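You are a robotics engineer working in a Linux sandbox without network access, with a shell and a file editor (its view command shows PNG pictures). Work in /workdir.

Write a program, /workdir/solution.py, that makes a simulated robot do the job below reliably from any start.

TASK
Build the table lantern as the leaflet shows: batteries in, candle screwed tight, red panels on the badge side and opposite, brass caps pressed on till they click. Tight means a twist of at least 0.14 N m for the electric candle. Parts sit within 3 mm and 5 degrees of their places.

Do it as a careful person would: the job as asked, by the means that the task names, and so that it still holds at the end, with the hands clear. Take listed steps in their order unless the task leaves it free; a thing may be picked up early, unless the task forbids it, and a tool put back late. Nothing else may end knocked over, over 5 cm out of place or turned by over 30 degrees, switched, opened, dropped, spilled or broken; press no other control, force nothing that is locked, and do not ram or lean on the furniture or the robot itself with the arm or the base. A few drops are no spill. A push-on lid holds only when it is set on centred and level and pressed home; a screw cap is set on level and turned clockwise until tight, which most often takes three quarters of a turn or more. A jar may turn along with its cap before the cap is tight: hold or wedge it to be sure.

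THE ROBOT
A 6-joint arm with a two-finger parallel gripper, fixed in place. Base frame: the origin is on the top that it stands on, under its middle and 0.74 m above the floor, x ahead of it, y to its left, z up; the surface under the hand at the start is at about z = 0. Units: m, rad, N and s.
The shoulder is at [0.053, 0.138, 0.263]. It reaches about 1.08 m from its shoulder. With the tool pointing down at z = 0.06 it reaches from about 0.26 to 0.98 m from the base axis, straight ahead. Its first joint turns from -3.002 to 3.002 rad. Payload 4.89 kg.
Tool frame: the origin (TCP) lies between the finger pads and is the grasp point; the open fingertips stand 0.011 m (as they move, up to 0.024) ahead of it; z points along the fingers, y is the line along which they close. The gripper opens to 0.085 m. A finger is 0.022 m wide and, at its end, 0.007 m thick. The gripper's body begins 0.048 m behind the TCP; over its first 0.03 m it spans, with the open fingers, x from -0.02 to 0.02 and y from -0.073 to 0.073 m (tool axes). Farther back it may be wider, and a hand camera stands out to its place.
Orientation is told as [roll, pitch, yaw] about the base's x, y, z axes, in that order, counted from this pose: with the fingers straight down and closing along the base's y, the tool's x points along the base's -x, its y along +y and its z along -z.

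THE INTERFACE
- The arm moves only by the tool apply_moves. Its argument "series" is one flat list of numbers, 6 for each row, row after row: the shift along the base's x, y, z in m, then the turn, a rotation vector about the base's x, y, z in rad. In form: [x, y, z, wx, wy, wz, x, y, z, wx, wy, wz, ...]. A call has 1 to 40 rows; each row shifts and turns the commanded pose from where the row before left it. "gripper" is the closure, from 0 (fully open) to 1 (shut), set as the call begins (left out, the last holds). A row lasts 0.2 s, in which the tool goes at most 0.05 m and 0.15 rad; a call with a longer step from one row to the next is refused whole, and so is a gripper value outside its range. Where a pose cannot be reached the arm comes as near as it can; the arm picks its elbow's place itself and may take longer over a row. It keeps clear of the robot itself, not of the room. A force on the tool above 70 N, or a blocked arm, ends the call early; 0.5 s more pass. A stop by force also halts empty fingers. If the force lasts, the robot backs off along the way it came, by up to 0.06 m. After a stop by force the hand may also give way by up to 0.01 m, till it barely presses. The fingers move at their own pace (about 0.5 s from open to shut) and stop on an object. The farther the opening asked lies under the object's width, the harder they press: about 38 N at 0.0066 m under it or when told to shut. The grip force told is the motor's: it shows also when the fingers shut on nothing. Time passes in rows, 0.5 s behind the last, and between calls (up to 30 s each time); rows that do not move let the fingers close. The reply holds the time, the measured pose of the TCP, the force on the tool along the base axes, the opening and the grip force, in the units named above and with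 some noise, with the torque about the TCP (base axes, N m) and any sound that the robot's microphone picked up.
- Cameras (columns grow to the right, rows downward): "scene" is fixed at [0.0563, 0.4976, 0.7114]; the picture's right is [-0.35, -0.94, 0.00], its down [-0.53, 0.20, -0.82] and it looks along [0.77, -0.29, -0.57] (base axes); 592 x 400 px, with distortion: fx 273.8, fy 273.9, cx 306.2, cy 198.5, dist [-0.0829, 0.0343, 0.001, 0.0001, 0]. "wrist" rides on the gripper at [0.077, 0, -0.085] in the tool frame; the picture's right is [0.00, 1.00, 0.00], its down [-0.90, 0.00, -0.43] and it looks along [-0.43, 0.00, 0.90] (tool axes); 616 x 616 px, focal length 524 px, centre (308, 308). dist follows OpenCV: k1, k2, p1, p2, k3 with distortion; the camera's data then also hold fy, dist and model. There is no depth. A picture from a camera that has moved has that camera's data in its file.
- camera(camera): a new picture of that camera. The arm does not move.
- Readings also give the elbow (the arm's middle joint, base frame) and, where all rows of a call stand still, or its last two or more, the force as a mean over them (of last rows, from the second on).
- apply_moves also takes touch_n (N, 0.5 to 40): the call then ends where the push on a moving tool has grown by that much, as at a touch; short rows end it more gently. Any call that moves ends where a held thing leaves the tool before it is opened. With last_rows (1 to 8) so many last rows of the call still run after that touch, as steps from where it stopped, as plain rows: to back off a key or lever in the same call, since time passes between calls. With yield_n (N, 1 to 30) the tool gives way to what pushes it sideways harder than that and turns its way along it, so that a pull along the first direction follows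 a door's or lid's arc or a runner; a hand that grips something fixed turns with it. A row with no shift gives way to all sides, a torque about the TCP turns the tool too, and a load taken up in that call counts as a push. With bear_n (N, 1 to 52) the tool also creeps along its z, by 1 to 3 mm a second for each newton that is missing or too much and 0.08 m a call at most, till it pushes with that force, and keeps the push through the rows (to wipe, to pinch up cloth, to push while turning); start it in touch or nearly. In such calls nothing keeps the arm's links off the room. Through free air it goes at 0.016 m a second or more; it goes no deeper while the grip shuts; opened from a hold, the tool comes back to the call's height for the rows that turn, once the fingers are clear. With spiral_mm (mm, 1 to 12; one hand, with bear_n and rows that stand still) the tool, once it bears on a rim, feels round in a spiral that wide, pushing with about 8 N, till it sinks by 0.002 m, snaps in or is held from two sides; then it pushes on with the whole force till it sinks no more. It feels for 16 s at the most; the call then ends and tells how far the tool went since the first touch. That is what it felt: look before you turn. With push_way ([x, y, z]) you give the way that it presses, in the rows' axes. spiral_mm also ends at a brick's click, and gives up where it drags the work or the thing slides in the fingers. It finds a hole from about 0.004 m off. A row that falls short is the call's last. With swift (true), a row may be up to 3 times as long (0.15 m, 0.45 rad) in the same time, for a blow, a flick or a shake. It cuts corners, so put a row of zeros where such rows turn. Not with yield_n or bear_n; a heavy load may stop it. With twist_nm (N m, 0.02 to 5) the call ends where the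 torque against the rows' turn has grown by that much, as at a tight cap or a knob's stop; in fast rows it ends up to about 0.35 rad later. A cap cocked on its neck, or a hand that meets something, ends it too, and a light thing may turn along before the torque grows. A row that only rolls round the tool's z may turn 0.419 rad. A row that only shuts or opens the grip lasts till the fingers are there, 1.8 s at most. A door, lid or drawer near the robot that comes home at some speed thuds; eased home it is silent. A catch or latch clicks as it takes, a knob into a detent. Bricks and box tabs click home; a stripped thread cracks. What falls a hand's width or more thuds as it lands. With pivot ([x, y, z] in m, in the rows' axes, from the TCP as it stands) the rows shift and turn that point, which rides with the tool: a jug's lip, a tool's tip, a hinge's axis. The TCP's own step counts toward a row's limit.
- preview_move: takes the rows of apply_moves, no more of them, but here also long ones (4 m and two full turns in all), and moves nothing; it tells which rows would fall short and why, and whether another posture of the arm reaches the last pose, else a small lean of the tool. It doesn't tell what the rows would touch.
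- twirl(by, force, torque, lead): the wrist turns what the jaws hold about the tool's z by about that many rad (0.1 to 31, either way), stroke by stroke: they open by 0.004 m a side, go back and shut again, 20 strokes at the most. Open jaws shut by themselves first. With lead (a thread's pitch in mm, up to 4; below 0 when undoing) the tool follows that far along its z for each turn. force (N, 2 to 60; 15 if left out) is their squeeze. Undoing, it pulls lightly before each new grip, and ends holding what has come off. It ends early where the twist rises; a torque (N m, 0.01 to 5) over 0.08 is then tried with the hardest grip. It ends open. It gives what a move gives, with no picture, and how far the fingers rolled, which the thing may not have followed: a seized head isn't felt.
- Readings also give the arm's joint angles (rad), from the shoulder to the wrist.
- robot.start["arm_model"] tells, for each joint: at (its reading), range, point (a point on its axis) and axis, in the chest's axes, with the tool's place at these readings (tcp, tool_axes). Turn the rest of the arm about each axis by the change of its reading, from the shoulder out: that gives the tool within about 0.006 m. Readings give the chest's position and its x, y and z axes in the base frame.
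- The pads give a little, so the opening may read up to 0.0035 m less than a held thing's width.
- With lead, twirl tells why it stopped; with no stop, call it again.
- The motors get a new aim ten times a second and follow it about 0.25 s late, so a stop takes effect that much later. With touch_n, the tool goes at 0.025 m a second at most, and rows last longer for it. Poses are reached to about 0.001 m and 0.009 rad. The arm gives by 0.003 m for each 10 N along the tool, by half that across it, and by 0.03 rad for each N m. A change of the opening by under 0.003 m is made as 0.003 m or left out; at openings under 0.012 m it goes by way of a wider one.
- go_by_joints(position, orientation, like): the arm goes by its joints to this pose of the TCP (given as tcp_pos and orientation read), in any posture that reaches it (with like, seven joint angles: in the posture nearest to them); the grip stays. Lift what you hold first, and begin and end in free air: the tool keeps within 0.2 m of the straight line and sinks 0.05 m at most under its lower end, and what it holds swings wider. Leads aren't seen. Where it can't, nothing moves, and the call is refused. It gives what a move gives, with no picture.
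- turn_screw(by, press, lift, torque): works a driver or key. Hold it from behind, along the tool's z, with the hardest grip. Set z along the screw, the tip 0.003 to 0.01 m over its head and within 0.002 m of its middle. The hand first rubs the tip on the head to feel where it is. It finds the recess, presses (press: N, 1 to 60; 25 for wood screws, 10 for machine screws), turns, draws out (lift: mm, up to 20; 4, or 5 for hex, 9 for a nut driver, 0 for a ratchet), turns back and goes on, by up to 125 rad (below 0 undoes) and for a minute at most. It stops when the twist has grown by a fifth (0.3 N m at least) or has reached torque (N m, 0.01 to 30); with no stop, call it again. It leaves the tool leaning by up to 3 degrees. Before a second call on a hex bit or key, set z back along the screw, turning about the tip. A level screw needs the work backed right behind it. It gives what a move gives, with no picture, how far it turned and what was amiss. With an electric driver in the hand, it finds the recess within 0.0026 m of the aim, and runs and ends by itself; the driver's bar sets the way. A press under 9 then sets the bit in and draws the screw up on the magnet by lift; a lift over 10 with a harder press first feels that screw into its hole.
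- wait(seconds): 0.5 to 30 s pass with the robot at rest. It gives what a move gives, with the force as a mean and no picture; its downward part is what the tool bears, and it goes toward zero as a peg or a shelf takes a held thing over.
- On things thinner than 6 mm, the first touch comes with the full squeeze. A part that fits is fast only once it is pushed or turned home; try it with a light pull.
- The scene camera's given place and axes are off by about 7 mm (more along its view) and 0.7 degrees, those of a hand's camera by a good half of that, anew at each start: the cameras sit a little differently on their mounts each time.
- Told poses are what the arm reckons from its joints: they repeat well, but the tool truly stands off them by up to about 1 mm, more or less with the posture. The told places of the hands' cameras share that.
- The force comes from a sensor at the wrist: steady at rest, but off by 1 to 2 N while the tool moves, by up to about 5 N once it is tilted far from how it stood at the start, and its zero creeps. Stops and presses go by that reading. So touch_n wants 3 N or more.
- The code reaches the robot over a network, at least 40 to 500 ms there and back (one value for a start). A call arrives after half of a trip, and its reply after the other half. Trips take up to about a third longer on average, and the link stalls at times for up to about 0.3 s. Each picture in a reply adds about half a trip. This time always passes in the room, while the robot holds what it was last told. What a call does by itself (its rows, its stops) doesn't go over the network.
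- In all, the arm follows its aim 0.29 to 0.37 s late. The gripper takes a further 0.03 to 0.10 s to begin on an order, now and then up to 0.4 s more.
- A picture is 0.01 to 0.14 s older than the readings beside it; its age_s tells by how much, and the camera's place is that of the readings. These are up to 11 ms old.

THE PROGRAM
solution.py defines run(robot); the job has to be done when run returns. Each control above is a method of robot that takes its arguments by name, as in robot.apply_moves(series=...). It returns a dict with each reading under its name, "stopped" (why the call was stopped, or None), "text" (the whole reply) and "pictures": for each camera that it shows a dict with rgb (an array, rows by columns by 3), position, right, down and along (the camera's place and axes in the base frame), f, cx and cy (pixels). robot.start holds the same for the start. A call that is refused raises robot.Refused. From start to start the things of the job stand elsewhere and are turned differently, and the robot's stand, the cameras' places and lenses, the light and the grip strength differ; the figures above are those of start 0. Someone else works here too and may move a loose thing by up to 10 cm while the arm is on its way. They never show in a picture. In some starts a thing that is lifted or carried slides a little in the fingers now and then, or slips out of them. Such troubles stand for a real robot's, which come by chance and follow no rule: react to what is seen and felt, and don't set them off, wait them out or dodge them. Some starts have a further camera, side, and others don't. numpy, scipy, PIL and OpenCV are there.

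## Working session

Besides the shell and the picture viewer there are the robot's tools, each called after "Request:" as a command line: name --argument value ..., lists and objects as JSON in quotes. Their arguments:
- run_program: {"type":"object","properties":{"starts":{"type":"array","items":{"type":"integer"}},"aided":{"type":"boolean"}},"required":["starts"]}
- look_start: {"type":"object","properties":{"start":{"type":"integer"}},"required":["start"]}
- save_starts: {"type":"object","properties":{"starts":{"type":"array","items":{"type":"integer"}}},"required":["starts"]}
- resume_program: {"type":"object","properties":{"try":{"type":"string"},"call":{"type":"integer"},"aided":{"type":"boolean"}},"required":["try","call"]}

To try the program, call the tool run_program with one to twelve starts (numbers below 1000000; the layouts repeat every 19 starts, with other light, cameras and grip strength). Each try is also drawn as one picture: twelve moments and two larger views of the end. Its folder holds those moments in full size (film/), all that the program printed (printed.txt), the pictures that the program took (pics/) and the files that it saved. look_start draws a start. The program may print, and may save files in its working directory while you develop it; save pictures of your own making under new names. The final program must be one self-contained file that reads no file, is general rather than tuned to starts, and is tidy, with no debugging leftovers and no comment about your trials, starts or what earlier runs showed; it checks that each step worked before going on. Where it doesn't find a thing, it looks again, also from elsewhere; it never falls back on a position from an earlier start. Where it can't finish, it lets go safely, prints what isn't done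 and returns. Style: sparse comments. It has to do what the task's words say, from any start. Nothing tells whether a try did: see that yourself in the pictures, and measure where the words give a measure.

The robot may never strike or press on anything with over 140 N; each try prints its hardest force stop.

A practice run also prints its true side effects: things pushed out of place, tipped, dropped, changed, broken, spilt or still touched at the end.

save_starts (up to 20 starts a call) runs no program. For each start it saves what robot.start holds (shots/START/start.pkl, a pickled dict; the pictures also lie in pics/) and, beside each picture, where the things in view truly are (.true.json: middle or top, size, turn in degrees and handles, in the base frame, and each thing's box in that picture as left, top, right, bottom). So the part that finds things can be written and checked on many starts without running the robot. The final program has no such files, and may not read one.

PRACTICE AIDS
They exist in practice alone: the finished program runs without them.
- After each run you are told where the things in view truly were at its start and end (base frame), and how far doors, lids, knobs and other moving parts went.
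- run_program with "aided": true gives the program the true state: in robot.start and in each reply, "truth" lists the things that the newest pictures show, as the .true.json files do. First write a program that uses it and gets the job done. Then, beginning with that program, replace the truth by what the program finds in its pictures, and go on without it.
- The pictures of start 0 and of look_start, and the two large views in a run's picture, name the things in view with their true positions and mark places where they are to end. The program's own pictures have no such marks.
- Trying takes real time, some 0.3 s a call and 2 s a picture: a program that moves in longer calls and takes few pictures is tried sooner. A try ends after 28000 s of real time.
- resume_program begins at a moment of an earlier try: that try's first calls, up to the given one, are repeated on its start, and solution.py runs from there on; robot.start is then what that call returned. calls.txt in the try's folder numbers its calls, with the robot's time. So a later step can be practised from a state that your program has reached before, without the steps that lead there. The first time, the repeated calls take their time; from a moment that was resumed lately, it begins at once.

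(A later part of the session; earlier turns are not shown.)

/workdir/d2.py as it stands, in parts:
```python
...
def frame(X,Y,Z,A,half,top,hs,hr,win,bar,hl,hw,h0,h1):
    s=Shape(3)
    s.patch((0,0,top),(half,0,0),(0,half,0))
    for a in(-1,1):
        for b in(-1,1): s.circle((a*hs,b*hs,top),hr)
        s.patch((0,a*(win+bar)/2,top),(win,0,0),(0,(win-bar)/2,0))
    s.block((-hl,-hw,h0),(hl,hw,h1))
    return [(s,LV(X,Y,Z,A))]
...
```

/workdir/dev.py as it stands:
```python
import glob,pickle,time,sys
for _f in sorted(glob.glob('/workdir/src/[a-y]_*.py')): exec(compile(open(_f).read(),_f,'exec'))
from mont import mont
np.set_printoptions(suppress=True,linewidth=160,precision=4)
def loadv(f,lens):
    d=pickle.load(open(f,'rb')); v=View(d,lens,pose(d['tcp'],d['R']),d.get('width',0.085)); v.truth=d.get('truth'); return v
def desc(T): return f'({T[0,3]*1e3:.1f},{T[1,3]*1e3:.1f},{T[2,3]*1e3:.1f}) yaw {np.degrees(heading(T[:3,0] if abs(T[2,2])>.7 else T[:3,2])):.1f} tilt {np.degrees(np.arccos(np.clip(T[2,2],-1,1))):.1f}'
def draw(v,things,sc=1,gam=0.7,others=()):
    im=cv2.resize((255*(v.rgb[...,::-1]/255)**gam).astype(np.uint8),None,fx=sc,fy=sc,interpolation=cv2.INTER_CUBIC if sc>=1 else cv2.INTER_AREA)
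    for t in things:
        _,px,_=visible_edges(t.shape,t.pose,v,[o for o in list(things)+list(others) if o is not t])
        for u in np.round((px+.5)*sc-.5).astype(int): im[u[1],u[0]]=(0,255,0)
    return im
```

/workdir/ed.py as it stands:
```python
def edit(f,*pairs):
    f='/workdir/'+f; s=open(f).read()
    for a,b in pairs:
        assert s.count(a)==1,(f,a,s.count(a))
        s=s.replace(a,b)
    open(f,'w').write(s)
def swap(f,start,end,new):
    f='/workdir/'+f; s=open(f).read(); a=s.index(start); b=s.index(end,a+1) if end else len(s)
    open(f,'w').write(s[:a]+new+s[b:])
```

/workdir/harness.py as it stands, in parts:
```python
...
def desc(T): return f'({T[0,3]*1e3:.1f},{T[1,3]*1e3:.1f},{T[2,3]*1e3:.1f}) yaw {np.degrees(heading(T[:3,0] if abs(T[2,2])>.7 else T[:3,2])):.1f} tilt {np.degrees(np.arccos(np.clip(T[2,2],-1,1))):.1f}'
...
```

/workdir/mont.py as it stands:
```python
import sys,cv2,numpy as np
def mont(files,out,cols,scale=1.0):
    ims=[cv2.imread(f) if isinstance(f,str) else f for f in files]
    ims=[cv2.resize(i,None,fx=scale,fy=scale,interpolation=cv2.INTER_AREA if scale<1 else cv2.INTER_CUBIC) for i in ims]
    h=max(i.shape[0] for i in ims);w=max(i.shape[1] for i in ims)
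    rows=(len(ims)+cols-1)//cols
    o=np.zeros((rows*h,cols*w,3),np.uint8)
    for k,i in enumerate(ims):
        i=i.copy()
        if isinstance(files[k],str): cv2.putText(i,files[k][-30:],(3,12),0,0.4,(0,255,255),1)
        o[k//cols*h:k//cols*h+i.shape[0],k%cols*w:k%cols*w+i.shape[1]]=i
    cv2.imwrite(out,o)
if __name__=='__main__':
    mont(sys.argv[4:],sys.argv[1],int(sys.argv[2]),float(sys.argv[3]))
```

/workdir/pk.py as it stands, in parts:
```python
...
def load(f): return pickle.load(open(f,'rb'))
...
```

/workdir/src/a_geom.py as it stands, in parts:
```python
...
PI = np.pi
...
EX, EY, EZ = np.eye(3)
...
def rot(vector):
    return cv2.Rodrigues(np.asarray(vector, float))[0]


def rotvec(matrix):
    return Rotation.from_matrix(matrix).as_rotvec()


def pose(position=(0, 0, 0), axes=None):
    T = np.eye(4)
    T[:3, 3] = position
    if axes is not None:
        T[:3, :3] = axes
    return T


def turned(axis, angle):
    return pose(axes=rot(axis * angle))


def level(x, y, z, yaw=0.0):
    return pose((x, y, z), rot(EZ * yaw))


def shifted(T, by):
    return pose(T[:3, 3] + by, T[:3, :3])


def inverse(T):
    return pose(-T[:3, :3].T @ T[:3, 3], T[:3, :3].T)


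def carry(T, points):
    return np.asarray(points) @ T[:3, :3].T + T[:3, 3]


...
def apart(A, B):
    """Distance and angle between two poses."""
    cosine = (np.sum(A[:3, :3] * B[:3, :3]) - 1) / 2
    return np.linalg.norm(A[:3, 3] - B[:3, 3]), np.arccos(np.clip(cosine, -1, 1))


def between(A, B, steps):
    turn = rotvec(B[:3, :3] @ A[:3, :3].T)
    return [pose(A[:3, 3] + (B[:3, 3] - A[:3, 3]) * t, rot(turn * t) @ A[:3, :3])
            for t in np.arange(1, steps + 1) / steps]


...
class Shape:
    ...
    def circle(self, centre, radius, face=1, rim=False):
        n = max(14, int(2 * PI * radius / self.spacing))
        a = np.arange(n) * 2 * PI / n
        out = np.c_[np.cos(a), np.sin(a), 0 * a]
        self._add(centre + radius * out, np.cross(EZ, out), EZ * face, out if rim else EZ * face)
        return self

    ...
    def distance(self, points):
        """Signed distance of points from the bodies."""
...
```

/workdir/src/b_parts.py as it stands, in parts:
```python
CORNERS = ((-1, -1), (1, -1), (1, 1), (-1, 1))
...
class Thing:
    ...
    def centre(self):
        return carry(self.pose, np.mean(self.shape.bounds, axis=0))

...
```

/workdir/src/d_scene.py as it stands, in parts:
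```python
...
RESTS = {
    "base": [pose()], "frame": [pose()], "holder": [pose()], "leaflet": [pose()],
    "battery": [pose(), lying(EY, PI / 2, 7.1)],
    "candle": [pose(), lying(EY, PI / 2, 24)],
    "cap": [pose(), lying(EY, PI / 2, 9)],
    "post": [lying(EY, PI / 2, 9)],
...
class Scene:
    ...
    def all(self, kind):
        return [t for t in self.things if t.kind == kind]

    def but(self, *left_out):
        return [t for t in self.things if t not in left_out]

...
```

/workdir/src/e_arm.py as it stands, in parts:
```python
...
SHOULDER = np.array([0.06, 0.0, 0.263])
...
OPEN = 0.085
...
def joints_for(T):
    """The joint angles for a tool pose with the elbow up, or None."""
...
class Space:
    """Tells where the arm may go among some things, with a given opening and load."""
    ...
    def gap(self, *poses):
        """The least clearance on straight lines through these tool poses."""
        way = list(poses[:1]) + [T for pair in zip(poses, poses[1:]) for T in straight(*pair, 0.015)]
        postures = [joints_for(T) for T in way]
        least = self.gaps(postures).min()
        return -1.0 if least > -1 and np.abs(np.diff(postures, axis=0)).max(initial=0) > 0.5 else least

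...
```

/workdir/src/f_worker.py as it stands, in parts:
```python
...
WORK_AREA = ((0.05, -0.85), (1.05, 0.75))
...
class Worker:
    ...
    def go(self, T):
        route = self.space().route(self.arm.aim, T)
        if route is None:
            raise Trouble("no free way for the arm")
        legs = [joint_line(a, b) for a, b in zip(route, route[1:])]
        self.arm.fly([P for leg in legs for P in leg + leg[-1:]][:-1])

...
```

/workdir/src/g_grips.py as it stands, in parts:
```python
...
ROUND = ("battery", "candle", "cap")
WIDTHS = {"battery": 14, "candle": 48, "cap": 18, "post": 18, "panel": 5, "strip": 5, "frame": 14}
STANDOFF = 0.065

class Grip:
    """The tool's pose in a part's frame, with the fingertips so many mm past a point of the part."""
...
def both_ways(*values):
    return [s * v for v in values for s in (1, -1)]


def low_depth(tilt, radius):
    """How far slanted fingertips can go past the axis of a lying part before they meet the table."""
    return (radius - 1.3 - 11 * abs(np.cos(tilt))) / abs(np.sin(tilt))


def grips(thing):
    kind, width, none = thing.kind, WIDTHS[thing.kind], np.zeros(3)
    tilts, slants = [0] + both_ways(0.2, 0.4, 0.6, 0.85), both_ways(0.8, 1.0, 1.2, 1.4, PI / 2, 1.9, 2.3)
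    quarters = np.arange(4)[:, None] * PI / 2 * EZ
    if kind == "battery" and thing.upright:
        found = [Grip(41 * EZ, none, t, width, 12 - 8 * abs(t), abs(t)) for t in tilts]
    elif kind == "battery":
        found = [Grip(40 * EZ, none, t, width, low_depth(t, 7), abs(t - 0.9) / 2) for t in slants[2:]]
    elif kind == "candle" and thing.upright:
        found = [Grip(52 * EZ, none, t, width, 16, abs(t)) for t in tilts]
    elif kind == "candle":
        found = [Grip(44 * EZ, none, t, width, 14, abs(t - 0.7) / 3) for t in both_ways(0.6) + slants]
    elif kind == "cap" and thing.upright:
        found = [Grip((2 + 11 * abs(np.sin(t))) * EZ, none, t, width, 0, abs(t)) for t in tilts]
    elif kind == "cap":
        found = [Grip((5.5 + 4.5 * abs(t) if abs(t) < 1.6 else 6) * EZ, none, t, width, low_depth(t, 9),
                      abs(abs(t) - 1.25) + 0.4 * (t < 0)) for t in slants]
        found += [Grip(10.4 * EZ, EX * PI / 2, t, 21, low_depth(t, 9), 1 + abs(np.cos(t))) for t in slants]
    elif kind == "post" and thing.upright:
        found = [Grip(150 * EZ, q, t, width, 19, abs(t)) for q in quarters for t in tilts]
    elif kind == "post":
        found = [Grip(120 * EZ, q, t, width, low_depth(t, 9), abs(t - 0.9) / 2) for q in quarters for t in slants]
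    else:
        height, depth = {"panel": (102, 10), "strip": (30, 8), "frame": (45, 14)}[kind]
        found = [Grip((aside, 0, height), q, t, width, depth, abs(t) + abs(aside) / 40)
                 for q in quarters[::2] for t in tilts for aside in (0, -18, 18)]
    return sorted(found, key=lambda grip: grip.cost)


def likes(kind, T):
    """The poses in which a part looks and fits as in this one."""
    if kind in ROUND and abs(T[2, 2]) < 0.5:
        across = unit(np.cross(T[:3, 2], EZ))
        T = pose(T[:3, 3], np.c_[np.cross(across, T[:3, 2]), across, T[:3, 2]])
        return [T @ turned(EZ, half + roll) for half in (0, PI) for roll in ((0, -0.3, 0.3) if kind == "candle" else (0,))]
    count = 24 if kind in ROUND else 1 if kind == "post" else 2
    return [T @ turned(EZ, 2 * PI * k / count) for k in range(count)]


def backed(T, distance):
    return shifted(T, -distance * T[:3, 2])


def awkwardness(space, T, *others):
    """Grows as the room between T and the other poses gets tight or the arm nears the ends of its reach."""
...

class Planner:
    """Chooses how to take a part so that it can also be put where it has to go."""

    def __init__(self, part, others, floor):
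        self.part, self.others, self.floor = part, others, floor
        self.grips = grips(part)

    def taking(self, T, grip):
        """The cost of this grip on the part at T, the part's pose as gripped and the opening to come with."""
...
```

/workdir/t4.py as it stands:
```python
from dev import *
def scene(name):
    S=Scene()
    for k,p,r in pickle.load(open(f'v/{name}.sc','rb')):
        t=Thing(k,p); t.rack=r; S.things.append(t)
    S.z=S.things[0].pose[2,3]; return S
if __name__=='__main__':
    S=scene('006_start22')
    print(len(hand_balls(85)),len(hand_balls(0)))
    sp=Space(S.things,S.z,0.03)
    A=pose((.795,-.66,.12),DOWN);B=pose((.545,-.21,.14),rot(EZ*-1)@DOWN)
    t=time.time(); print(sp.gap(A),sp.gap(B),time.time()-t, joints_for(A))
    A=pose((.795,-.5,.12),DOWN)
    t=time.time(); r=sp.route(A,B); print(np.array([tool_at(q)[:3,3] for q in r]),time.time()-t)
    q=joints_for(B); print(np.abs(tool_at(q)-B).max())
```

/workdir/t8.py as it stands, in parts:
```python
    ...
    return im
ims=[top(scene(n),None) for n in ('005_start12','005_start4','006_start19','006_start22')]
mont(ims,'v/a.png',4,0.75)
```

```bash
cd /workdir && python3 - <<'E'
from ed import *
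swap('src/g_grips.py','class Planner:',None,'''class Move:
    """A way to take a part: the grip, the part's pose as gripped and the opening to come with."""

    def __init__(self, cost, grip, start, opening):
        self.cost, self.grip, self.start, self.opening = cost, grip, start, opening


class Planner:
    """Chooses how to take a part so that it can also be put where it has to go."""

    def __init__(self, part, others, floor):
        self.part, self.others, self.floor = part, others, floor
        self.grips = grips(part)

    def taking(self, T, grip):
        """The move that takes the part at T with this grip, or None."""
        kind, best = self.part.kind, Move(np.inf, grip, T, OPEN)
        for spare in (0.016, 0.009):
            space = Space(self.others + [Thing(kind, T)], self.floor, grip.width + spare)
            for P in likes(kind, T) if kind in ROUND else [T]:
                tool = P @ grip.tool
                cost = grip.cost + awkwardness(space, tool, backed(tool, STANDOFF)) + abs(tool[2, 1])
                if cost < best.cost and joints_for(shifted(tool, 0.032 * EZ)) is not None:
                    best = Move(cost, grip, P, space.width)
                if best.cost < grip.cost + 0.06:
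                    return best
        return best if best.cost < np.inf else None

    def putting(self, goals, rise, grip_tool, width):
        """The cost of lowering the part by so much onto the best goal, that goal's index and the part's pose."""
        space, best = Space(self.others, self.floor, width + 0.008), (np.inf, None, None)
        for k, goal in enumerate(goals):
            for P in likes(self.part.kind, goal):
                tool = P @ grip_tool
                cost = awkwardness(space, tool, shifted(tool, rise * EZ), backed(tool, RETREAT))
                if cost < best[0]:
                    best = (cost, k, P)
                if cost < 0.01:
                    return best
        return best

    def move(self, T, goals, rise, known=None, more_grips=()):
        """The best move from T to any of the goals, or None."""
        best, least, known = None, np.inf, {} if known is None else known
        for grip in [*self.grips, *more_grips]:
            move = self.taking(T, grip) if grip.cost + known.get(grip, 0) < least else None
            if move and move.cost < least:
                if grip not in known:
                    known[grip] = self.putting(goals, rise, grip.tool, grip.width)[0]
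                move.cost += known[grip]
                if move.cost < least:
                    best, least = move, move.cost
        return best

    def free_spots(self):
        """Roomy spots on the part of the table that the things stand on, the best first."""
        corners = np.concatenate([carry(t.pose, t.shape.cloud) for t in self.others])[:, :2]
        hull = cv2.convexHull(corners.astype(np.float32))
        grid = np.mgrid[WORK_AREA[0][0]:WORK_AREA[1][0]:0.02, WORK_AREA[0][1]:WORK_AREA[1][1]:0.02].reshape(2, -1).T
        spots = np.array([(*p, self.floor) for p in grid if cv2.pointPolygonTest(hull, tuple(p), True) > 0.02])
        low, high = (np.min([t.shape.distance(carry(inverse(t.pose), spots + h * EZ)) for t in self.others], axis=0)
                     for h in (0.01, 0.2))
        merit = 2 * np.minimum(low, 0.07) + np.minimum(high, 0.18) - 0.3 * np.abs(np.hypot(*spots[:, :2].T) - 0.68)
        chosen = []
        for k in np.argsort(-merit):
            if low[k] > self.part.shape.radius + 0.012 and all(np.linalg.norm(spots[k] - s) > 0.09 for s in chosen):
                chosen.append(spots[k])
        return chosen[:5]

    def laid_at(self, spot, yaw):
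        """The part's pose if it rested as it does now, but turned and at that spot."""
        part = self.part
        rest = min(RESTS[part.kind], key=lambda T: abs(T[2, 2] - part.pose[2, 2]))
        middle = carry(rest, np.mean(part.shape.bounds, axis=0))
        return level(*spot, yaw) @ pose(-middle * (1, 1, 0)) @ rest

    def detour(self, goals, rise):
        """A place on the table from which the part can go to a goal, and the move to that place."""
        known, rough = {}, rough_grips(self.part)
        if self.part.racked or not any(self.taking(self.part.pose, grip) for grip in self.grips + rough):
            return None, None
        for spot in self.free_spots():
            places = [self.laid_at(spot, yaw) for yaw in np.arange(12) * PI / 6]
            onward = [self.move(T, goals, rise, known) for T in places]
            for second in sorted(filter(None, onward), key=lambda move: move.cost):
                first = self.move(self.part.pose, [second.start], 0.03, more_grips=rough)
                if first:
                    return second.start, first
        return None, None

    def leaflet_aside(self, leaflet, goals, rise):
        """The nearest place for the leaflet at which it no longer bars the way, or None."""
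        rest = [t for t in self.others if t is not leaflet]
        move = Planner(self.part, rest, self.floor).move(self.part.pose, goals, rise)
        steps = itertools.product(np.arange(-5, 6) * 0.03, np.arange(-5, 4) * 0.02, np.arange(-3, 4) * 0.13)
        for T in slides(leaflet, steps, rest + [self.part]) if move else ():
            moved = [Thing("leaflet", T)]
            if Space(moved, self.floor - 1, move.opening).gap(move.start @ move.grip.tool) > 0.008:
                if Planner(self.part, rest + moved, self.floor).move(self.part.pose, goals, rise):
                    return T
        return None


def slides(thing, steps, others):
    """The poses, the nearest first, that a thing can slide to by these shifts and turns in its own frame."""
    points = np.concatenate([carry(t.pose, t.shape.cloud) for t in others])

    def room(T):
        return thing.shape.distance(carry(inverse(T), points)).min()

    need = min(room(thing.pose) - 0.001, 0.008)
    for x, y, yaw in sorted(steps, key=lambda s: np.linalg.norm(np.multiply(s, (1, 1, 0.5 * thing.shape.radius)))):
        T = thing.pose @ level(x, y, 0, yaw)
        if all(room(S) > need for S in between(thing.pose, T, 4)[::-1]):
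            yield T
''')
edit('src/g_grips.py',('''        found += [Grip(10.4 * EZ, EX * PI / 2, t, 21, low_depth(t, 9), 1 + abs(np.cos(t))) for t in slants]
''',''),('STANDOFF = 0.065','STANDOFF, RETREAT = 0.065, 0.05'),
('def likes(kind, T):','''def rough_grips(thing):
    """Grips askew on a lying cap, which are good enough to fetch it out of a corner."""
    if thing.kind != "cap" or thing.upright:
        return []
    found = [Grip(9 * EZ, EX * yaw, t, 8.9 + 12.2 * abs(np.sin(yaw)) + 8.9 * np.cos(yaw), low_depth(t, 9), 2 + abs(np.cos(t)))
             for yaw in [PI / 2] + both_ways(1.15, 0.75, 0.35) for t in both_ways(0.8, 1.0, 1.2, PI / 2, 1.9, 2.1, 2.3)]
    return sorted(found, key=lambda grip: grip.cost)


def likes(kind, T):'''))
E
cat > src/h_seats.py <<'E'


# ---------------------------------------------------------------- the lantern

class Seat:
    """A part's place in the base's frame, and how far over it the part first meets the lantern."""

    def __init__(self, kind, place, entry):
        self.kind, self.pose, self.entry = kind, place, entry


def side(k, z):
    return turned(EZ, k * PI / 2) @ pose((0, -0.058, z))


SEATS = ([Seat("battery", pose((0.00835 * a, 0, 0.035)), 0.020) for a in (-1, 1)]
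         + [Seat("candle", pose(0.042 * EZ), 0.0435)]
         + [Seat("post", level(0.058 * a, 0.058 * b, 0.014, k * PI / 2), 0.021) for k, (a, b) in enumerate(CORNERS)]
         + [Seat("panel", side(k, 0.035), 0.150) for k in range(4)]
         + [Seat("strip", side(k, 0.147), 0.038) for k in range(4)]
         + [Seat("frame", pose(0.185 * EZ), 0.023)]
         + [Seat("cap", pose((0.058 * a, 0.058 * b, 0.1992)), 0.009) for a, b in CORNERS])


def lantern(T, *kinds):
    return [Thing(seat.kind, T @ seat.pose) for seat in SEATS if seat.kind in kinds]


def roomy_place(base, others, floor):
    """The nearest pose of the base at which the lantern's walls will not bar the racks."""
    def bars(T):
        walls = lantern(T, "post", "panel")
        for part in others:
            if part.kind in ("panel", "strip") and np.linalg.norm(part.centre - T[:3, 3]) < 0.25:
                planner = Planner(part, walls, floor)
                if not any(planner.taking(part.pose, grip) for grip in planner.grips if grip.cost < 0.9):
                    return True
        return False

    marks = np.arange(-6, 7) * 0.015
    places = slides(base, itertools.product(marks, marks, np.arange(-2, 3) * 0.2), others)
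    return next((T for T in places if not bars(T)), base.pose)
E
cat > t7.py <<'E'
from t4 import *
def synth(seed):
    rng=np.random.default_rng(seed); U=rng.uniform
    src=scene(['006_start22','005_start12','005_start17','005_start4'][seed%4]); S=Scene(); S.z=z=src.z
    fixed=[t for t in src.things if 'rack' in t.kind or t.kind in('post','panel','strip','holder')]
    def add(kind,gen,margin):
        while True:
            t=Thing(kind,gen()); c=carry(t.pose,t.shape.cloud)
            if all(o.shape.distance(carry(inverse(o.pose),c)).min()>margin and t.shape.distance(carry(inverse(t.pose)@o.pose,o.shape.cloud)).min()>margin for o in S.things+fixed): S.things.append(t); return
    add('base',lambda:level(U(.55,.84),U(-.4,-.26),z,U(0,6.28)),.003)
    add('leaflet',lambda:level(U(.435,.48),U(-.45,-.17),z,np.radians(U(80,104))),.004)
    add('frame',lambda:level(U(.66,.8),U(-.04,.14),z,U(0,6.28)),.005)
    for k,r,n in (('candle',1,1),('battery',0,2),('cap',1,4)):
        for _ in range(n): add(k,lambda:level(U(.48,.89),U(-.44,.15),z,U(0,6.28))@RESTS[k][r],.005)
    S.things+=fixed; return S
def job(S,o):
    base=S.things[0]; t0=time.time()
    T=roomy_place(base,S.but(base),S.z)
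    if max(apart(T,base.pose))>1e-3: o+=f' (B{desc(inverse(base.pose)@T)[:-9]})'; base.pose=T
    free=list(SEATS); worst=0
    while free:
        kind=free[0].kind; seats=sorted([s for s in free if s.kind==kind],key=lambda s:-np.hypot(*(base.pose@s.pose)[:2,3]))
        parts=sorted([t for t in S.all(kind) if t.seat is None],key=lambda t:-np.hypot(*t.pose[:2,3])); rise=seats[0].entry+.03
        def ok(p): return [s for s in seats if kind!='panel' or SEATS.index(s)%2==S.things.index(p)%2]
        t1=time.time(); m=None
        for mode in range(3):
            for p in parts:
                pl=Planner(p,S.but(p),S.z); G=[base.pose@s.pose for s in ok(p)]
                if mode==1:
                    T,m=pl.detour(G,rise)
                    if not m: continue
                    o+=f' {kind}(D{m.cost:.1f})'; p.pose=T
                if mode==2:
                    if not S.all('leaflet'): continue
                    L=S.all('leaflet')[0]; T=pl.leaflet_aside(L,G,rise)
                    if T is None: continue
                    o+=f' {kind}(L{desc(inverse(L.pose)@T)[:-9]})'; L.pose=T
                m=pl.move(p.pose,G,rise)
                if m: break
            if m: break
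        if not m: o+=f' {kind} FAIL{np.round(p.centre[:2],2)}'; k=0; pickle.dump(([(t.kind,t.pose,t.rack) for t in S.things],S.things.index(p),G,rise),open(f'v/fail_{o.split()[0]}.pk','wb'))
        else: k=pl.putting(G,rise,m.grip.tool,m.grip.width)[1]; o+=f' {kind}{m.cost:.1f}'*(m.cost>1)
        s=ok(p)[k]; p.pose,p.seat=base.pose@s.pose,s; free.remove(s); worst=max(worst,time.time()-t1)
    print(o,f'{time.time()-t0:.0f}s/{worst:.0f}',flush=True)
if __name__=='__main__':
    if len(sys.argv)==1:
        for f in sorted(glob.glob('v/*.sc')): job(scene(f[2:-3]),f[6:-3])
    else:
        for s in range(int(sys.argv[1]),int(sys.argv[2])): job(synth(s),str(s))
E
export OMP_NUM_THREADS=1; (python3 t7.py > /tmp/a.txt 2>&1 &) ; timeout 560 python3 t7.py 0 20; cat /tmp/a.txt
```

```text
Traceback (most recent call last):
  File "/workdir/t7.py", line 47, in <module>
    for f in sorted(glob.glob('v/*.sc')): job(scene(f[2:-3]),f[6:-3])
                                          ~~~^^^^^^^^^^^^^^^^^^^^^^^^
  File "/workdir/t7.py", line 42, in job
    else: k=pl.putting(G,rise,m.grip.tool,m.grip.width)[1]; o+=f' {kind}{m.cost:.1f}'*(m.cost>1)
                                                               ~~~~~~~~~~~~~~~~~~~~~~^^~~~~~~~~~
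TypeError: can't multiply sequence by non-int of type 'numpy.bool'Traceback (most recent call last):
  File "/workdir/t7.py", line 49, in <module>
    for s in range(int(sys.argv[1]),int(sys.argv[2])): job(synth(s),str(s))
                                                       ~~~^^^^^^^^^^^^^^^^^
  File "/workdir/t7.py", line 42, in job
    else: k=pl.putting(G,rise,m.grip.tool,m.grip.width)[1]; o+=f' {kind}{m.cost:.1f}'*(m.cost>1)
                                                               ~~~~~~~~~~~~~~~~~~~~~~^^~~~~~~~~~
TypeError: can't multiply sequence by non-int of type 'numpy.bool'
```

```bash
cd /workdir && sed -i 's/\*(m.cost>1)/*int(m.cost>1)/' t7.py; export OMP_NUM_THREADS=1; (python3 t7.py > /tmp/a.txt 2>&1 &) ; timeout 560 python3 t7.py 0 30; cat /tmp/a.txt
```

```text
0 candle(D0.7) panel(L(0.0,20.0,0.0) yaw 7.4) strip(L(0.0,40.0,0.0) yaw -0.0) cap1.4 6s/1
1 candle(D0.4) cap1.1 cap(D2.4) 5s/1
2 strip(L(0.0,40.0,0.0) yaw 7.4) cap(D2.7) 7s/2
3 candle(D0.9) cap(D2.2) 5s/1
4 battery(L(0.0,40.0,0.0) yaw 14.9) panel FAIL[ 0.63 -0.56] 7s/3
5 3s/1
6 candle(D0.6) strip1.7 strip(L(-90.0,60.0,0.0) yaw 7.4) cap(D2.5) cap(D2.3) cap(D1.1) 12s/3
7 cap(D2.3) cap(D1.1) 6s/2
8 candle FAIL[ 0.57 -0.37] strip(L(-90.0,60.0,0.0) yaw 14.9) cap(D2.1) 9s/3
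9 strip(L(0.0,-40.0,0.0) yaw -14.9) cap1.2 cap1.2 cap(D1.1) 4s/1
10 cap(D2.8) cap(D2.3) 7s/3
11 cap1.0 3s/1
12 5s/2
13 cap(D2.3) cap(D2.0) 7s/2
14 strip1.3 cap(D0.6) cap(D0.8) 5s/2
15 candle(D0.2) strip1.3 strip(L(-30.0,40.0,0.0) yaw 14.9) cap(D0.7) 7s/1
16 strip(L(-30.0,20.0,0.0) yaw 22.3) 4s/1
17 strip(L(0.0,20.0,0.0) yaw 7.4) cap1.2 3s/1
18 battery(L(0.0,20.0,0.0) yaw 14.9) candle(D0.9) panel(L(0.0,20.0,0.0) yaw 7.4) 8s/2
19 cap(D1.4) 6s/2
20 candle(D0.6) panel1.2 strip(L(-30.0,20.0,0.0) yaw 14.9) 6s/1
21 candle(D0.4) strip(L(0.0,20.0,0.0) yaw -0.0) 4s/1
22 candle(D0.4) 4s/1
23 candle(D0.5) strip1.2 strip(L(0.0,60.0,0.0) yaw 0.0) cap(D2.3) cap(D3.1) cap(D2.0) 13s/3
24 candle(D0.4) strip1.4 strip(L(-30.0,40.0,0.0) yaw 7.4) cap(D0.6) cap(D2.3) 9s/2
25 strip(L(0.0,40.0,0.0) yaw 7.4) cap(D2.5) cap(D2.3) 7s/2
26 strip1.3 cap(D2.1) cap FAIL[ 0.87 -0.36] 5s/2
27 candle(D0.7) panel(L(0.0,-20.0,0.0) yaw -7.4) strip1.1 strip(L(-150.0,60.0,0.0) yaw 22.3) cap1.1 9s/4
28 candle(D0.2) strip1.1 4s/1
29 cap1.2 cap(D0.6) 7s/2
start0 cap(D0.9) 6s/2
start12 (B(15.0,0.0,0.0) yaw -11.5) strip1.5 cap(D2.0) cap(D0.8) 6s/2
start17 strip(L(-30.0,20.0,0.0) yaw 14.9) cap(D0.3) 6s/1
start4 candle(D0.2) strip(L(-30.0,20.0,0.0) yaw 14.9) strip FAIL[ 0.79 -0.66] cap(D2.5) 18s/6
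start19 cap FAIL[0.45 0.16] 3s/1
start22 strip1.7 cap(D2.3) 4s/1
start26 strip1.4 cap(D2.5) 4s/1
start28 cap(D2.0) cap(D0.6) 7s/2
start32 cap1.0 4s/1
start35 cap1.0 cap(D2.8) 5s/2
```

```bash
cd /workdir && cat > t8.py <<'E'
from t4 import *
def top(S,hi=None):
    im=np.full((750,600,3),255,np.uint8)
    P=lambda p:(int((p[0]-0.0)*550),int((0.55-p[1])*550))
    cv2.circle(im,P(SHOULDER),40,(0,0,0))
    for i,t in enumerate(S.things):
        c=carry(t.pose,t.shape.cloud)[:,:2]; h=cv2.convexHull(np.array([P(p) for p in c],np.int32))
        cv2.polylines(im,[h],True,(0,0,255) if t is hi else (0,0,0),2 if t is hi else 1)
    return im
def failed(n):
    th,i,G,rise=pickle.load(open(f'v/fail_{n}.pk','rb')); S=Scene()
    for k,p,r in th: t=Thing(k,p); t.rack=r; S.things.append(t)
    S.z=S.things[0].pose[2,3]; return S,S.things[i],G,rise
if __name__=='__main__':
    ims=[]
    for n in sys.argv[1:]:
        S,p,G,rise=failed(n); ims.append(top(S,p))
        for name,oth in (('all',S.but(p)),('noleaf',[t for t in S.but(p) if t.kind!='leaflet'])):
            pl=Planner(p,oth,S.z); gs=pl.grips+rough_grips(p)
            print(n,name,'take',[(round(g.cost,1),round(pl.putting(G,rise,g.tool,g.width)[0],1)) for g in gs if pl.taking(p.pose,g)][:8])
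    mont(ims,'v/a.png',5,0.6)
E
python3 t8.py 4 8 26 start4 start19 | sed 's/np.float64//g'
```

```text
4 all take [(0.0, inf), (0.0, inf), (0.2, inf), (0.2, inf), (0.2, inf), (0.2, inf), (0.4, inf), (0.4, inf)]
4 noleaf take [(0.0, inf), (0.0, inf), (0.2, inf), (0.2, inf), (0.2, inf), (0.2, inf), (0.4, inf), (0.4, inf)]
8 all take []
8 noleaf take []
26 all take []
26 noleaf take []
start4 all take []
start4 noleaf take [(0.4, (0.0)), (0.4, (0.0)), (0.6, (0.0)), (0.6, (0.0)), (0.8, (0.5)), (0.8, (0.5)), (0.9, (0.0)), (0.9, (0.0))]
start19 all take []
start19 noleaf take [(0.6, inf), (1.0, inf), (1.0, inf), (1.4, inf), ((2.3), inf), ((2.3), inf), ((2.3), inf), ((2.3), inf)]
```

View /workdir/v/a.png

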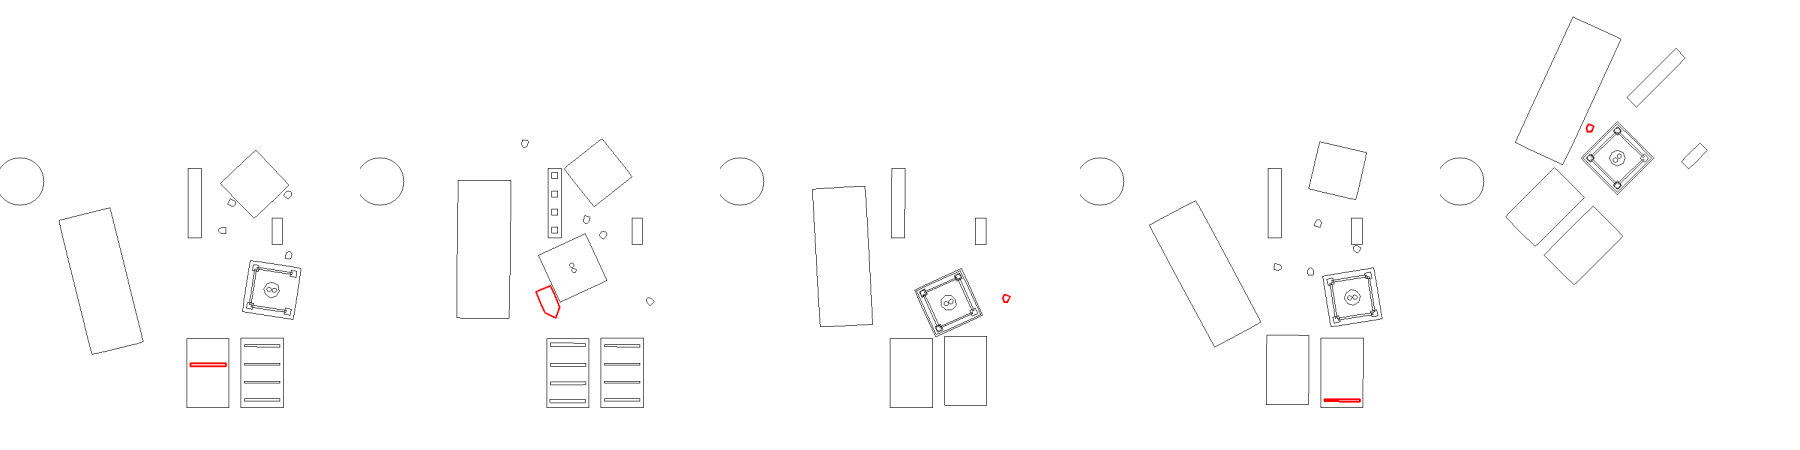

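```bash
cd /workdir && python3 -c "
import cv2
from mont import mont
mont([cv2.imread(f'shots/{s}/pics/000_scene.png') for s in (4,17,12,7)],'v/a.png',2,1.2)"
```

```text
(no output)
```

View /workdir/v/a.png

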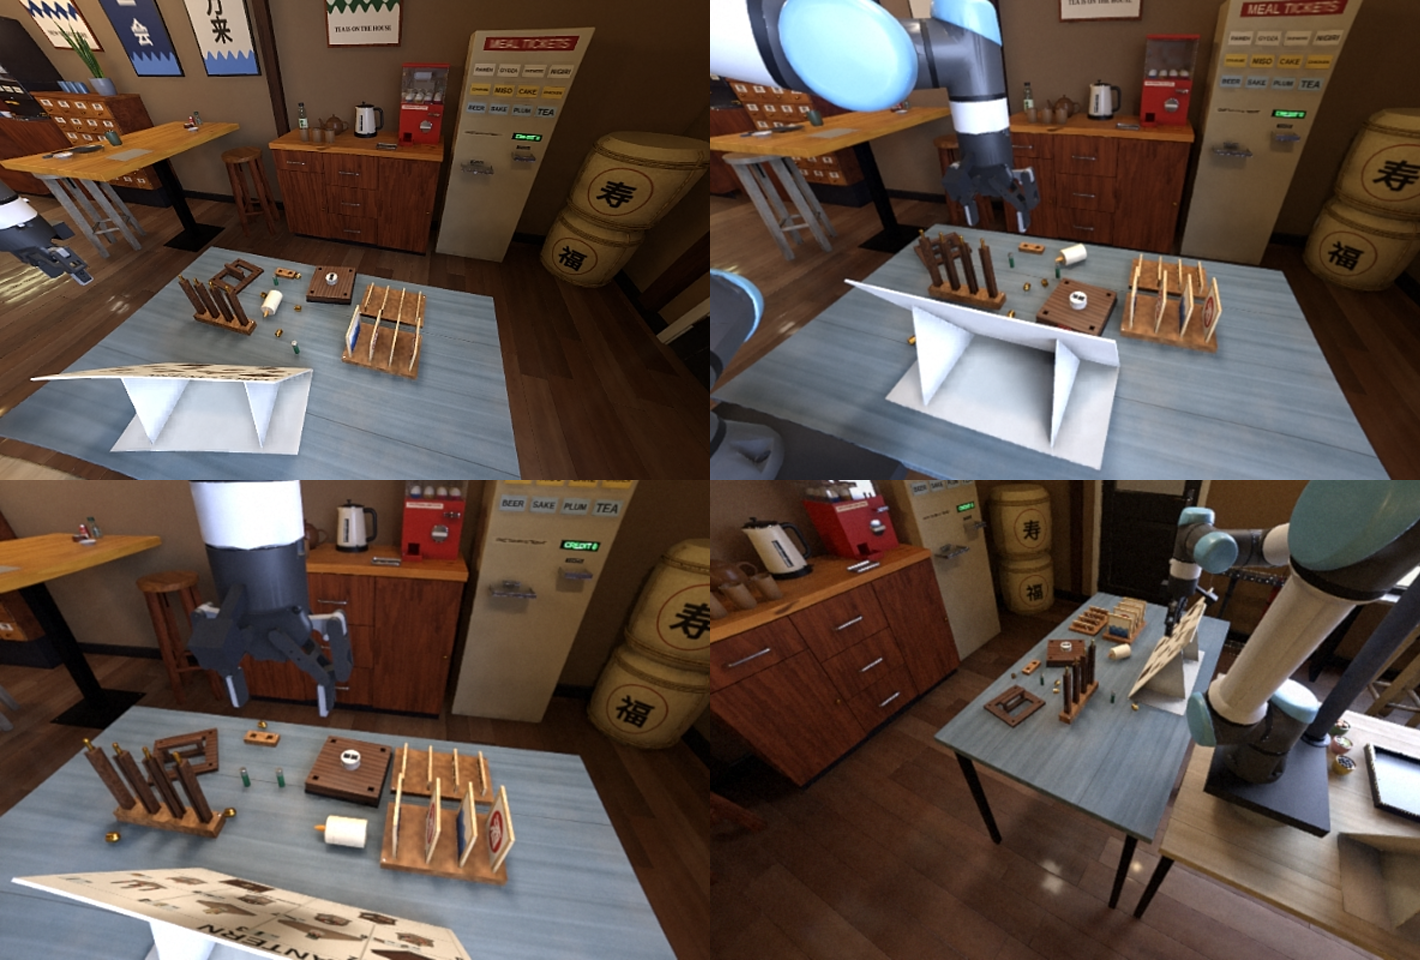

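```bash
cd /workdir && python3 - <<'E'
from ed import *
swap('src/g_grips.py','    def detour(','def slides(','''    def detour(self, goals, rise, coming=()):
        """A place from which the part can go to a goal once the coming things stand, and the move to that place."""
        known, rough, later = {}, rough_grips(self.part), Planner(self.part, [*self.others, *coming], self.floor)
        if self.part.racked or not self.can_take(rough):
            return None, None
        for spot in later.free_spots():
            onward = [later.move(self.laid_at(spot, yaw), goals, rise, known) for yaw in np.arange(12) * PI / 6]
            for second in sorted(filter(None, onward), key=lambda move: move.cost):
                first = self.move(self.part.pose, [second.start], 0.03, more_grips=rough)
                if first:
                    return second.start, first
        return None, None

    def slide(self, T):
        """The move that slides the part over the table to this pose, or None."""
        for grip in self.grips:
            space, ends = Space(self.others, self.floor, grip.width + 0.024), (self.part.pose @ grip.tool, T @ grip.tool)
            if space.gap(backed(ends[0], STANDOFF), *ends, backed(ends[1], RETREAT)) > 0.004:
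                return Move(grip.cost, grip, self.part.pose, space.width)
        return None

    def leaflet_aside(self, leaflet, goals, rise):
        """The nearest place for the leaflet at which it no longer bars the way, or None."""
        rest = [t for t in self.others if t is not leaflet]
        move = Planner(self.part, rest, self.floor).move(self.part.pose, goals, rise)
        steps = itertools.product(np.arange(-8, 9) * 0.03, np.arange(-4, 3) * 0.02, np.arange(-3, 4) * 0.13)
        for T in slides(leaflet, steps, rest + [self.part]) if move else ():
            moved = [Thing("leaflet", T)]
            if (Space(moved, self.floor - 1, move.opening).gap(move.start @ move.grip.tool) > 0.012
                    and Planner(leaflet, rest + [self.part], self.floor).slide(T)
                    and Planner(self.part, rest + moved, self.floor).move(self.part.pose, goals, rise)):
                return T
        return None


''')
edit('src/g_grips.py',('''    def putting(self''','''    def can_take(self, more_grips=()):
        return any(self.taking(self.part.pose, grip) for grip in [*self.grips, *more_grips])

    def putting(self'''),
('"frame": 14}','"frame": 14, "base": 39, "leaflet": 3}'),
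('''    else:
        height, depth''','''    elif kind == "base":
        found = [Grip(45 * EZ, k * PI / 4 * EZ, t, width, 7 - 10 * abs(t), abs(t)) for k in range(8) for t in tilts[:5]]
    elif kind == "leaflet":
        found = [Grip((aside, 149, 264), rotvec(rot(-EX * PI / 6) @ rot(q)), t, width, 22, abs(t) + abs(aside) / 100)
                 for q in quarters[::2] for t in tilts[:5] for aside in (0, -60, 60)]
    else:
        height, depth'''),
('''[Grip(44 * EZ, none, t, width, 14, abs(t - 0.7) / 3) for t in both_ways(0.6) + slants]''',
'''[Grip(44 * EZ, none, t, width, depth, abs(t - 0.7) / 3 + (14 - depth) / 20)
                 for t in both_ways(0.6) + slants for depth in (14, 4)]'''))
swap('src/h_seats.py','def roomy_place',None,'''def roomy_place(base, others, floor):
    """The nearest pose of the base at which the arm reaches all round the lantern and no part is shut in."""
    def suits(T):
        for part in others:
            if part.kind in ("battery", "candle", "panel", "strip") and np.linalg.norm(part.centre - T[:3, 3]) < 0.25:
                walls = [Thing("base", T)] if part.kind in ROUND else lantern(T, "post", "panel")
                if not Planner(part, walls, floor).can_take():
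                    return False
        for panel in lantern(T, "panel"):
            planner = Planner(panel, [], floor)
            if all(planner.putting([panel.pose], 0.2, grip.tool, grip.width)[0] == np.inf for grip in planner.grips[:10]):
                return False
        return True

    marks = np.arange(-5, 6) * 0.015
    places = slides(base, itertools.product(marks, marks, np.arange(-2, 3) * 0.2), others)
    return next(filter(suits, places), base.pose)
''')
edit('t7.py',('    free=list(SEATS); worst=0\n','''    free=list(SEATS); worst=0
    walls=lantern(base.pose,'post','panel','strip','frame'); G=[t.pose for t in lantern(base.pose,'cap')]
    for p in S.all('cap'):
        if not Planner(p,[t for t in S.things if all(s.kind!=t.kind for s in SEATS)]+walls,S.z).can_take():
            T,m=Planner(p,S.but(p),S.z).detour(G,.039,walls); o+=f' early({m.cost if m else np.inf:.1f})'
            if m: p.pose=T
'''))
E
export OMP_NUM_THREADS=1; (python3 t7.py > /tmp/a.txt 2>&1; python3 t7.py 40 70 >> /tmp/a.txt 2>&1 ) & timeout 560 python3 t7.py 0 40 > /tmp/b.txt; wait; cat /tmp/a.txt /tmp/b.txt | grep -E "FAIL|start|B\(|Error"
```

```text
start0 cap(D0.9) 6s/2
start12 (B(15.0,0.0,0.0) yaw -11.5) early(2.6) strip1.5 cap(D0.8) 8s/1
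start17 early(2.5) strip(L(0.0,40.0,0.0) yaw 14.9) cap(D0.3) 11s/2
start4 early(2.4) candle1.2 strip(L(-30.0,40.0,0.0) yaw 7.4) strip FAIL[ 0.79 -0.66] 21s/8
start19 early(2.5) 7s/1
start22 early(0.1) strip1.7 5s/1
start26 early(2.5) strip1.4 6s/1
start28 early(0.1) cap(D0.6) 8s/2
start32 cap1.0 4s/1
start35 early(0.1) cap1.0 5s/2
48 early(1.2) strip1.4 strip(L(240.0,-80.0,0.0) yaw 14.9) cap FAIL[ 0.86 -0.4 ] 14s/6
50 (B(-15.0,0.0,0.0) yaw -22.9) battery(L(0.0,20.0,0.0) yaw 22.3) 7s/3
68 candle FAIL[ 0.53 -0.16] strip1.4 strip(L(210.0,-40.0,0.0) yaw 14.9) cap(D0.8) cap(D2.0) cap(D2.7) 18s/6
4 (B(0.0,0.0,0.0) yaw 11.5) battery(L(0.0,40.0,0.0) yaw 14.9) 7s/3
8 (B(0.0,0.0,0.0) yaw 11.5) early(0.1) candle1.0 strip(L(210.0,-40.0,0.0) yaw 14.9) cap(D2.0) cap(D2.3) 16s/5
14 (B(0.0,0.0,0.0) yaw 11.5) strip1.3 cap(D0.8) cap(D0.8) 5s/2
```

```bash
cd /workdir && cat > t9.py <<'E'
from t8 import *
S,p,G,rise=failed('start4'); L=S.all('leaflet')[0]; L.pose=scene('005_start4').all('leaflet')[0].pose
rest=S.but(p,L); pl=Planner(p,rest,S.z)
ms=[m for m in (pl.taking(p.pose,g) for g in pl.grips) if m]
for m in ms: print(round(m.cost,2),joints_for(m.start@m.grip.tool).round(2),round(Space([L],-1).gap(m.start@m.grip.tool),3))
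points = np.concatenate([carry(t.pose, t.shape.cloud) for t in rest])
for yaw in (-.39,0,.39):
  print('yaw',yaw)
  for y in (-.08,0,.04,.08):
    o=''
    for x in np.arange(-6,7)*.06:
        T=L.pose@level(x,y,0,yaw); g=max(Space([Thing('leaflet',T)],-1).gap(m.start@m.grip.tool) for m in ms)
        o+=f'{g*1e3:5.0f}'+('*' if L.shape.distance(carry(inverse(T),points)).min()<.005 else ' ')+('!' if not Planner(L,rest,S.z).slide(T) else ' ')
    print(o)
E
python3 t9.py
```

```text
0.57 [-0.95  1.41  0.33  2.    1.26  2.23] -0.047
0.57 [-0.95  1.41  0.33  2.    1.26 -0.91] -0.047
0.63 [-0.99  1.32  0.61  2.31  1.09  2.24] -0.032
0.63 [-0.99  1.32  0.61  2.31  1.09 -0.9 ] -0.032
0.88 [-1.04  1.33  0.75  2.62  0.88  2.29] -0.03
0.88 [-1.04  1.33  0.75  2.62  0.88 -0.85] -0.03
0.88 [-0.97  1.33  0.48  2.07  1.26  2.21] -0.036
0.88 [-0.97  1.33  0.48  2.07  1.26 -0.93] -0.036
1.08 [-0.98  1.37  0.5   2.26  1.1   2.25] -0.041
1.08 [-1.01  1.27  0.7   2.35  1.09  2.22] -0.024
1.08 [-0.98  1.37  0.5   2.26  1.1  -0.89] -0.041
1.08 [-1.01  1.27  0.7   2.35  1.09 -0.92] -0.024
1.33 [-1.02  1.37  0.66  2.59  0.89  2.31] -0.037
1.33 [-1.06  1.29  0.83  2.65  0.87  2.27] -0.023
1.33 [-1.02  1.37  0.66  2.59  0.89 -0.83] -0.037
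1.33 [-1.06  1.29  0.83  2.65  0.87 -0.87] -0.023
yaw -0.39
  -45*   -36*   -27*   -10*     7*    25*    30*    20     11      1     -7 !  -14 !   -4 !
  -19    -11     -3      5      5      8     -1    -11    -19    -29 !  -39 !  -49 !  -56 !
   -7      1      3     12      3     -7    -17    -27    -36 !  -44 !  -49 !  -51 !  -51 !
    6     14     20      2    -13    -23    -31    -40    -50 !  -58 !  -56 !  -55 !  -46 !
yaw 0
  -47*   -47*   -45*   -16*    11*    34     34     34     34     34     34     38     40  
  -10*   -10*   -10*   -10    -12    -20    -23    -23    -23    -23    -23    -23 !  -23 !
   12     12     12     12      8    -15    -38    -50    -50    -50    -50 !  -50 !  -50 !
   36     23     23     23     23     15     -7    -34    -47    -55    -55 !  -55 !  -55 !
yaw 0.39
  -47*   -39*   -41*   -28*    -5*     2*   -14*   -11*     1*    16*    35*    40*    40* 
  -18*   -38*   -38*   -38*    -3*    31*    11    -15    -37    -58    -39    -17      6  
   13*    -4*   -26*   -15*   -16*    17     29     15    -11    -35    -55    -54    -31 !
   40     26*     7*    17      3    -12      3     26    -16    -21    -23    -46 !  -55 !
```

```bash
cd /workdir && python3 - <<'E'
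from ed import *
swap('src/g_grips.py','    def leaflet_aside(','def slides(','''    def leaflet_aside(self, leaflet, goals, rise):
        """The nearest place for the leaflet at which it no longer bars the way, or None."""
        part, rest = self.part, [t for t in self.others if t is not leaflet]
        without = Planner(part, rest, self.floor)
        if not without.move(part.pose, goals, rise):
            return None
        tools = [m.start @ m.grip.tool for m in (without.taking(part.pose, grip) for grip in self.grips) if m][:12]
        steps = itertools.product(np.arange(-7, 8) * 0.03, np.arange(-5, 3) * 0.02, np.arange(-3, 4) * 0.13)
        for T in slides(leaflet, steps, rest + [part]):
            moved = [Thing("leaflet", T)]
            if (max(map(Space(moved, self.floor - 1).gap, tools)) > 0.015
                    and Planner(leaflet, rest + [part], self.floor).slide(T)
                    and Planner(part, rest + moved, self.floor).move(part.pose, goals, rise)):
                return T
        return None


''')
E
export OMP_NUM_THREADS=1; (python3 t7.py > /tmp/a.txt 2>&1; python3 t7.py 40 70 >> /tmp/a.txt 2>&1 ) & timeout 560 python3 t7.py 0 40 > /tmp/b.txt; wait; cat /tmp/a.txt /tmp/b.txt | grep -E "FAIL|start4|start17|Error"; python3 t8.py 48 68 | sed 's/np.float64//g'
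```

```text
start17 early(2.5) strip(L(0.0,-20.0,0.0) yaw -14.9) cap(D0.6) 10s/2
start4 early(2.4) candle1.2 strip(L(0.0,20.0,0.0) yaw 22.3) cap1.1 9s/2
68 candle FAIL[ 0.53 -0.16] strip1.4 strip(L(0.0,-60.0,0.0) yaw 0.0) strip1.3 cap(D0.8) cap(D1.1) cap(D2.4) 12s/3
48 all take []
48 noleaf take [(0.3, inf), (0.7, inf), ((2.0), inf), ((2.0), inf), ((2.0), inf), ((2.0), inf), ((2.0), inf), ((2.0), inf)]
68 all take []
68 noleaf take [(0.5, inf), (0.9, inf), (1.0, inf), (1.0, inf), (1.4, inf), (1.5, inf)]
```

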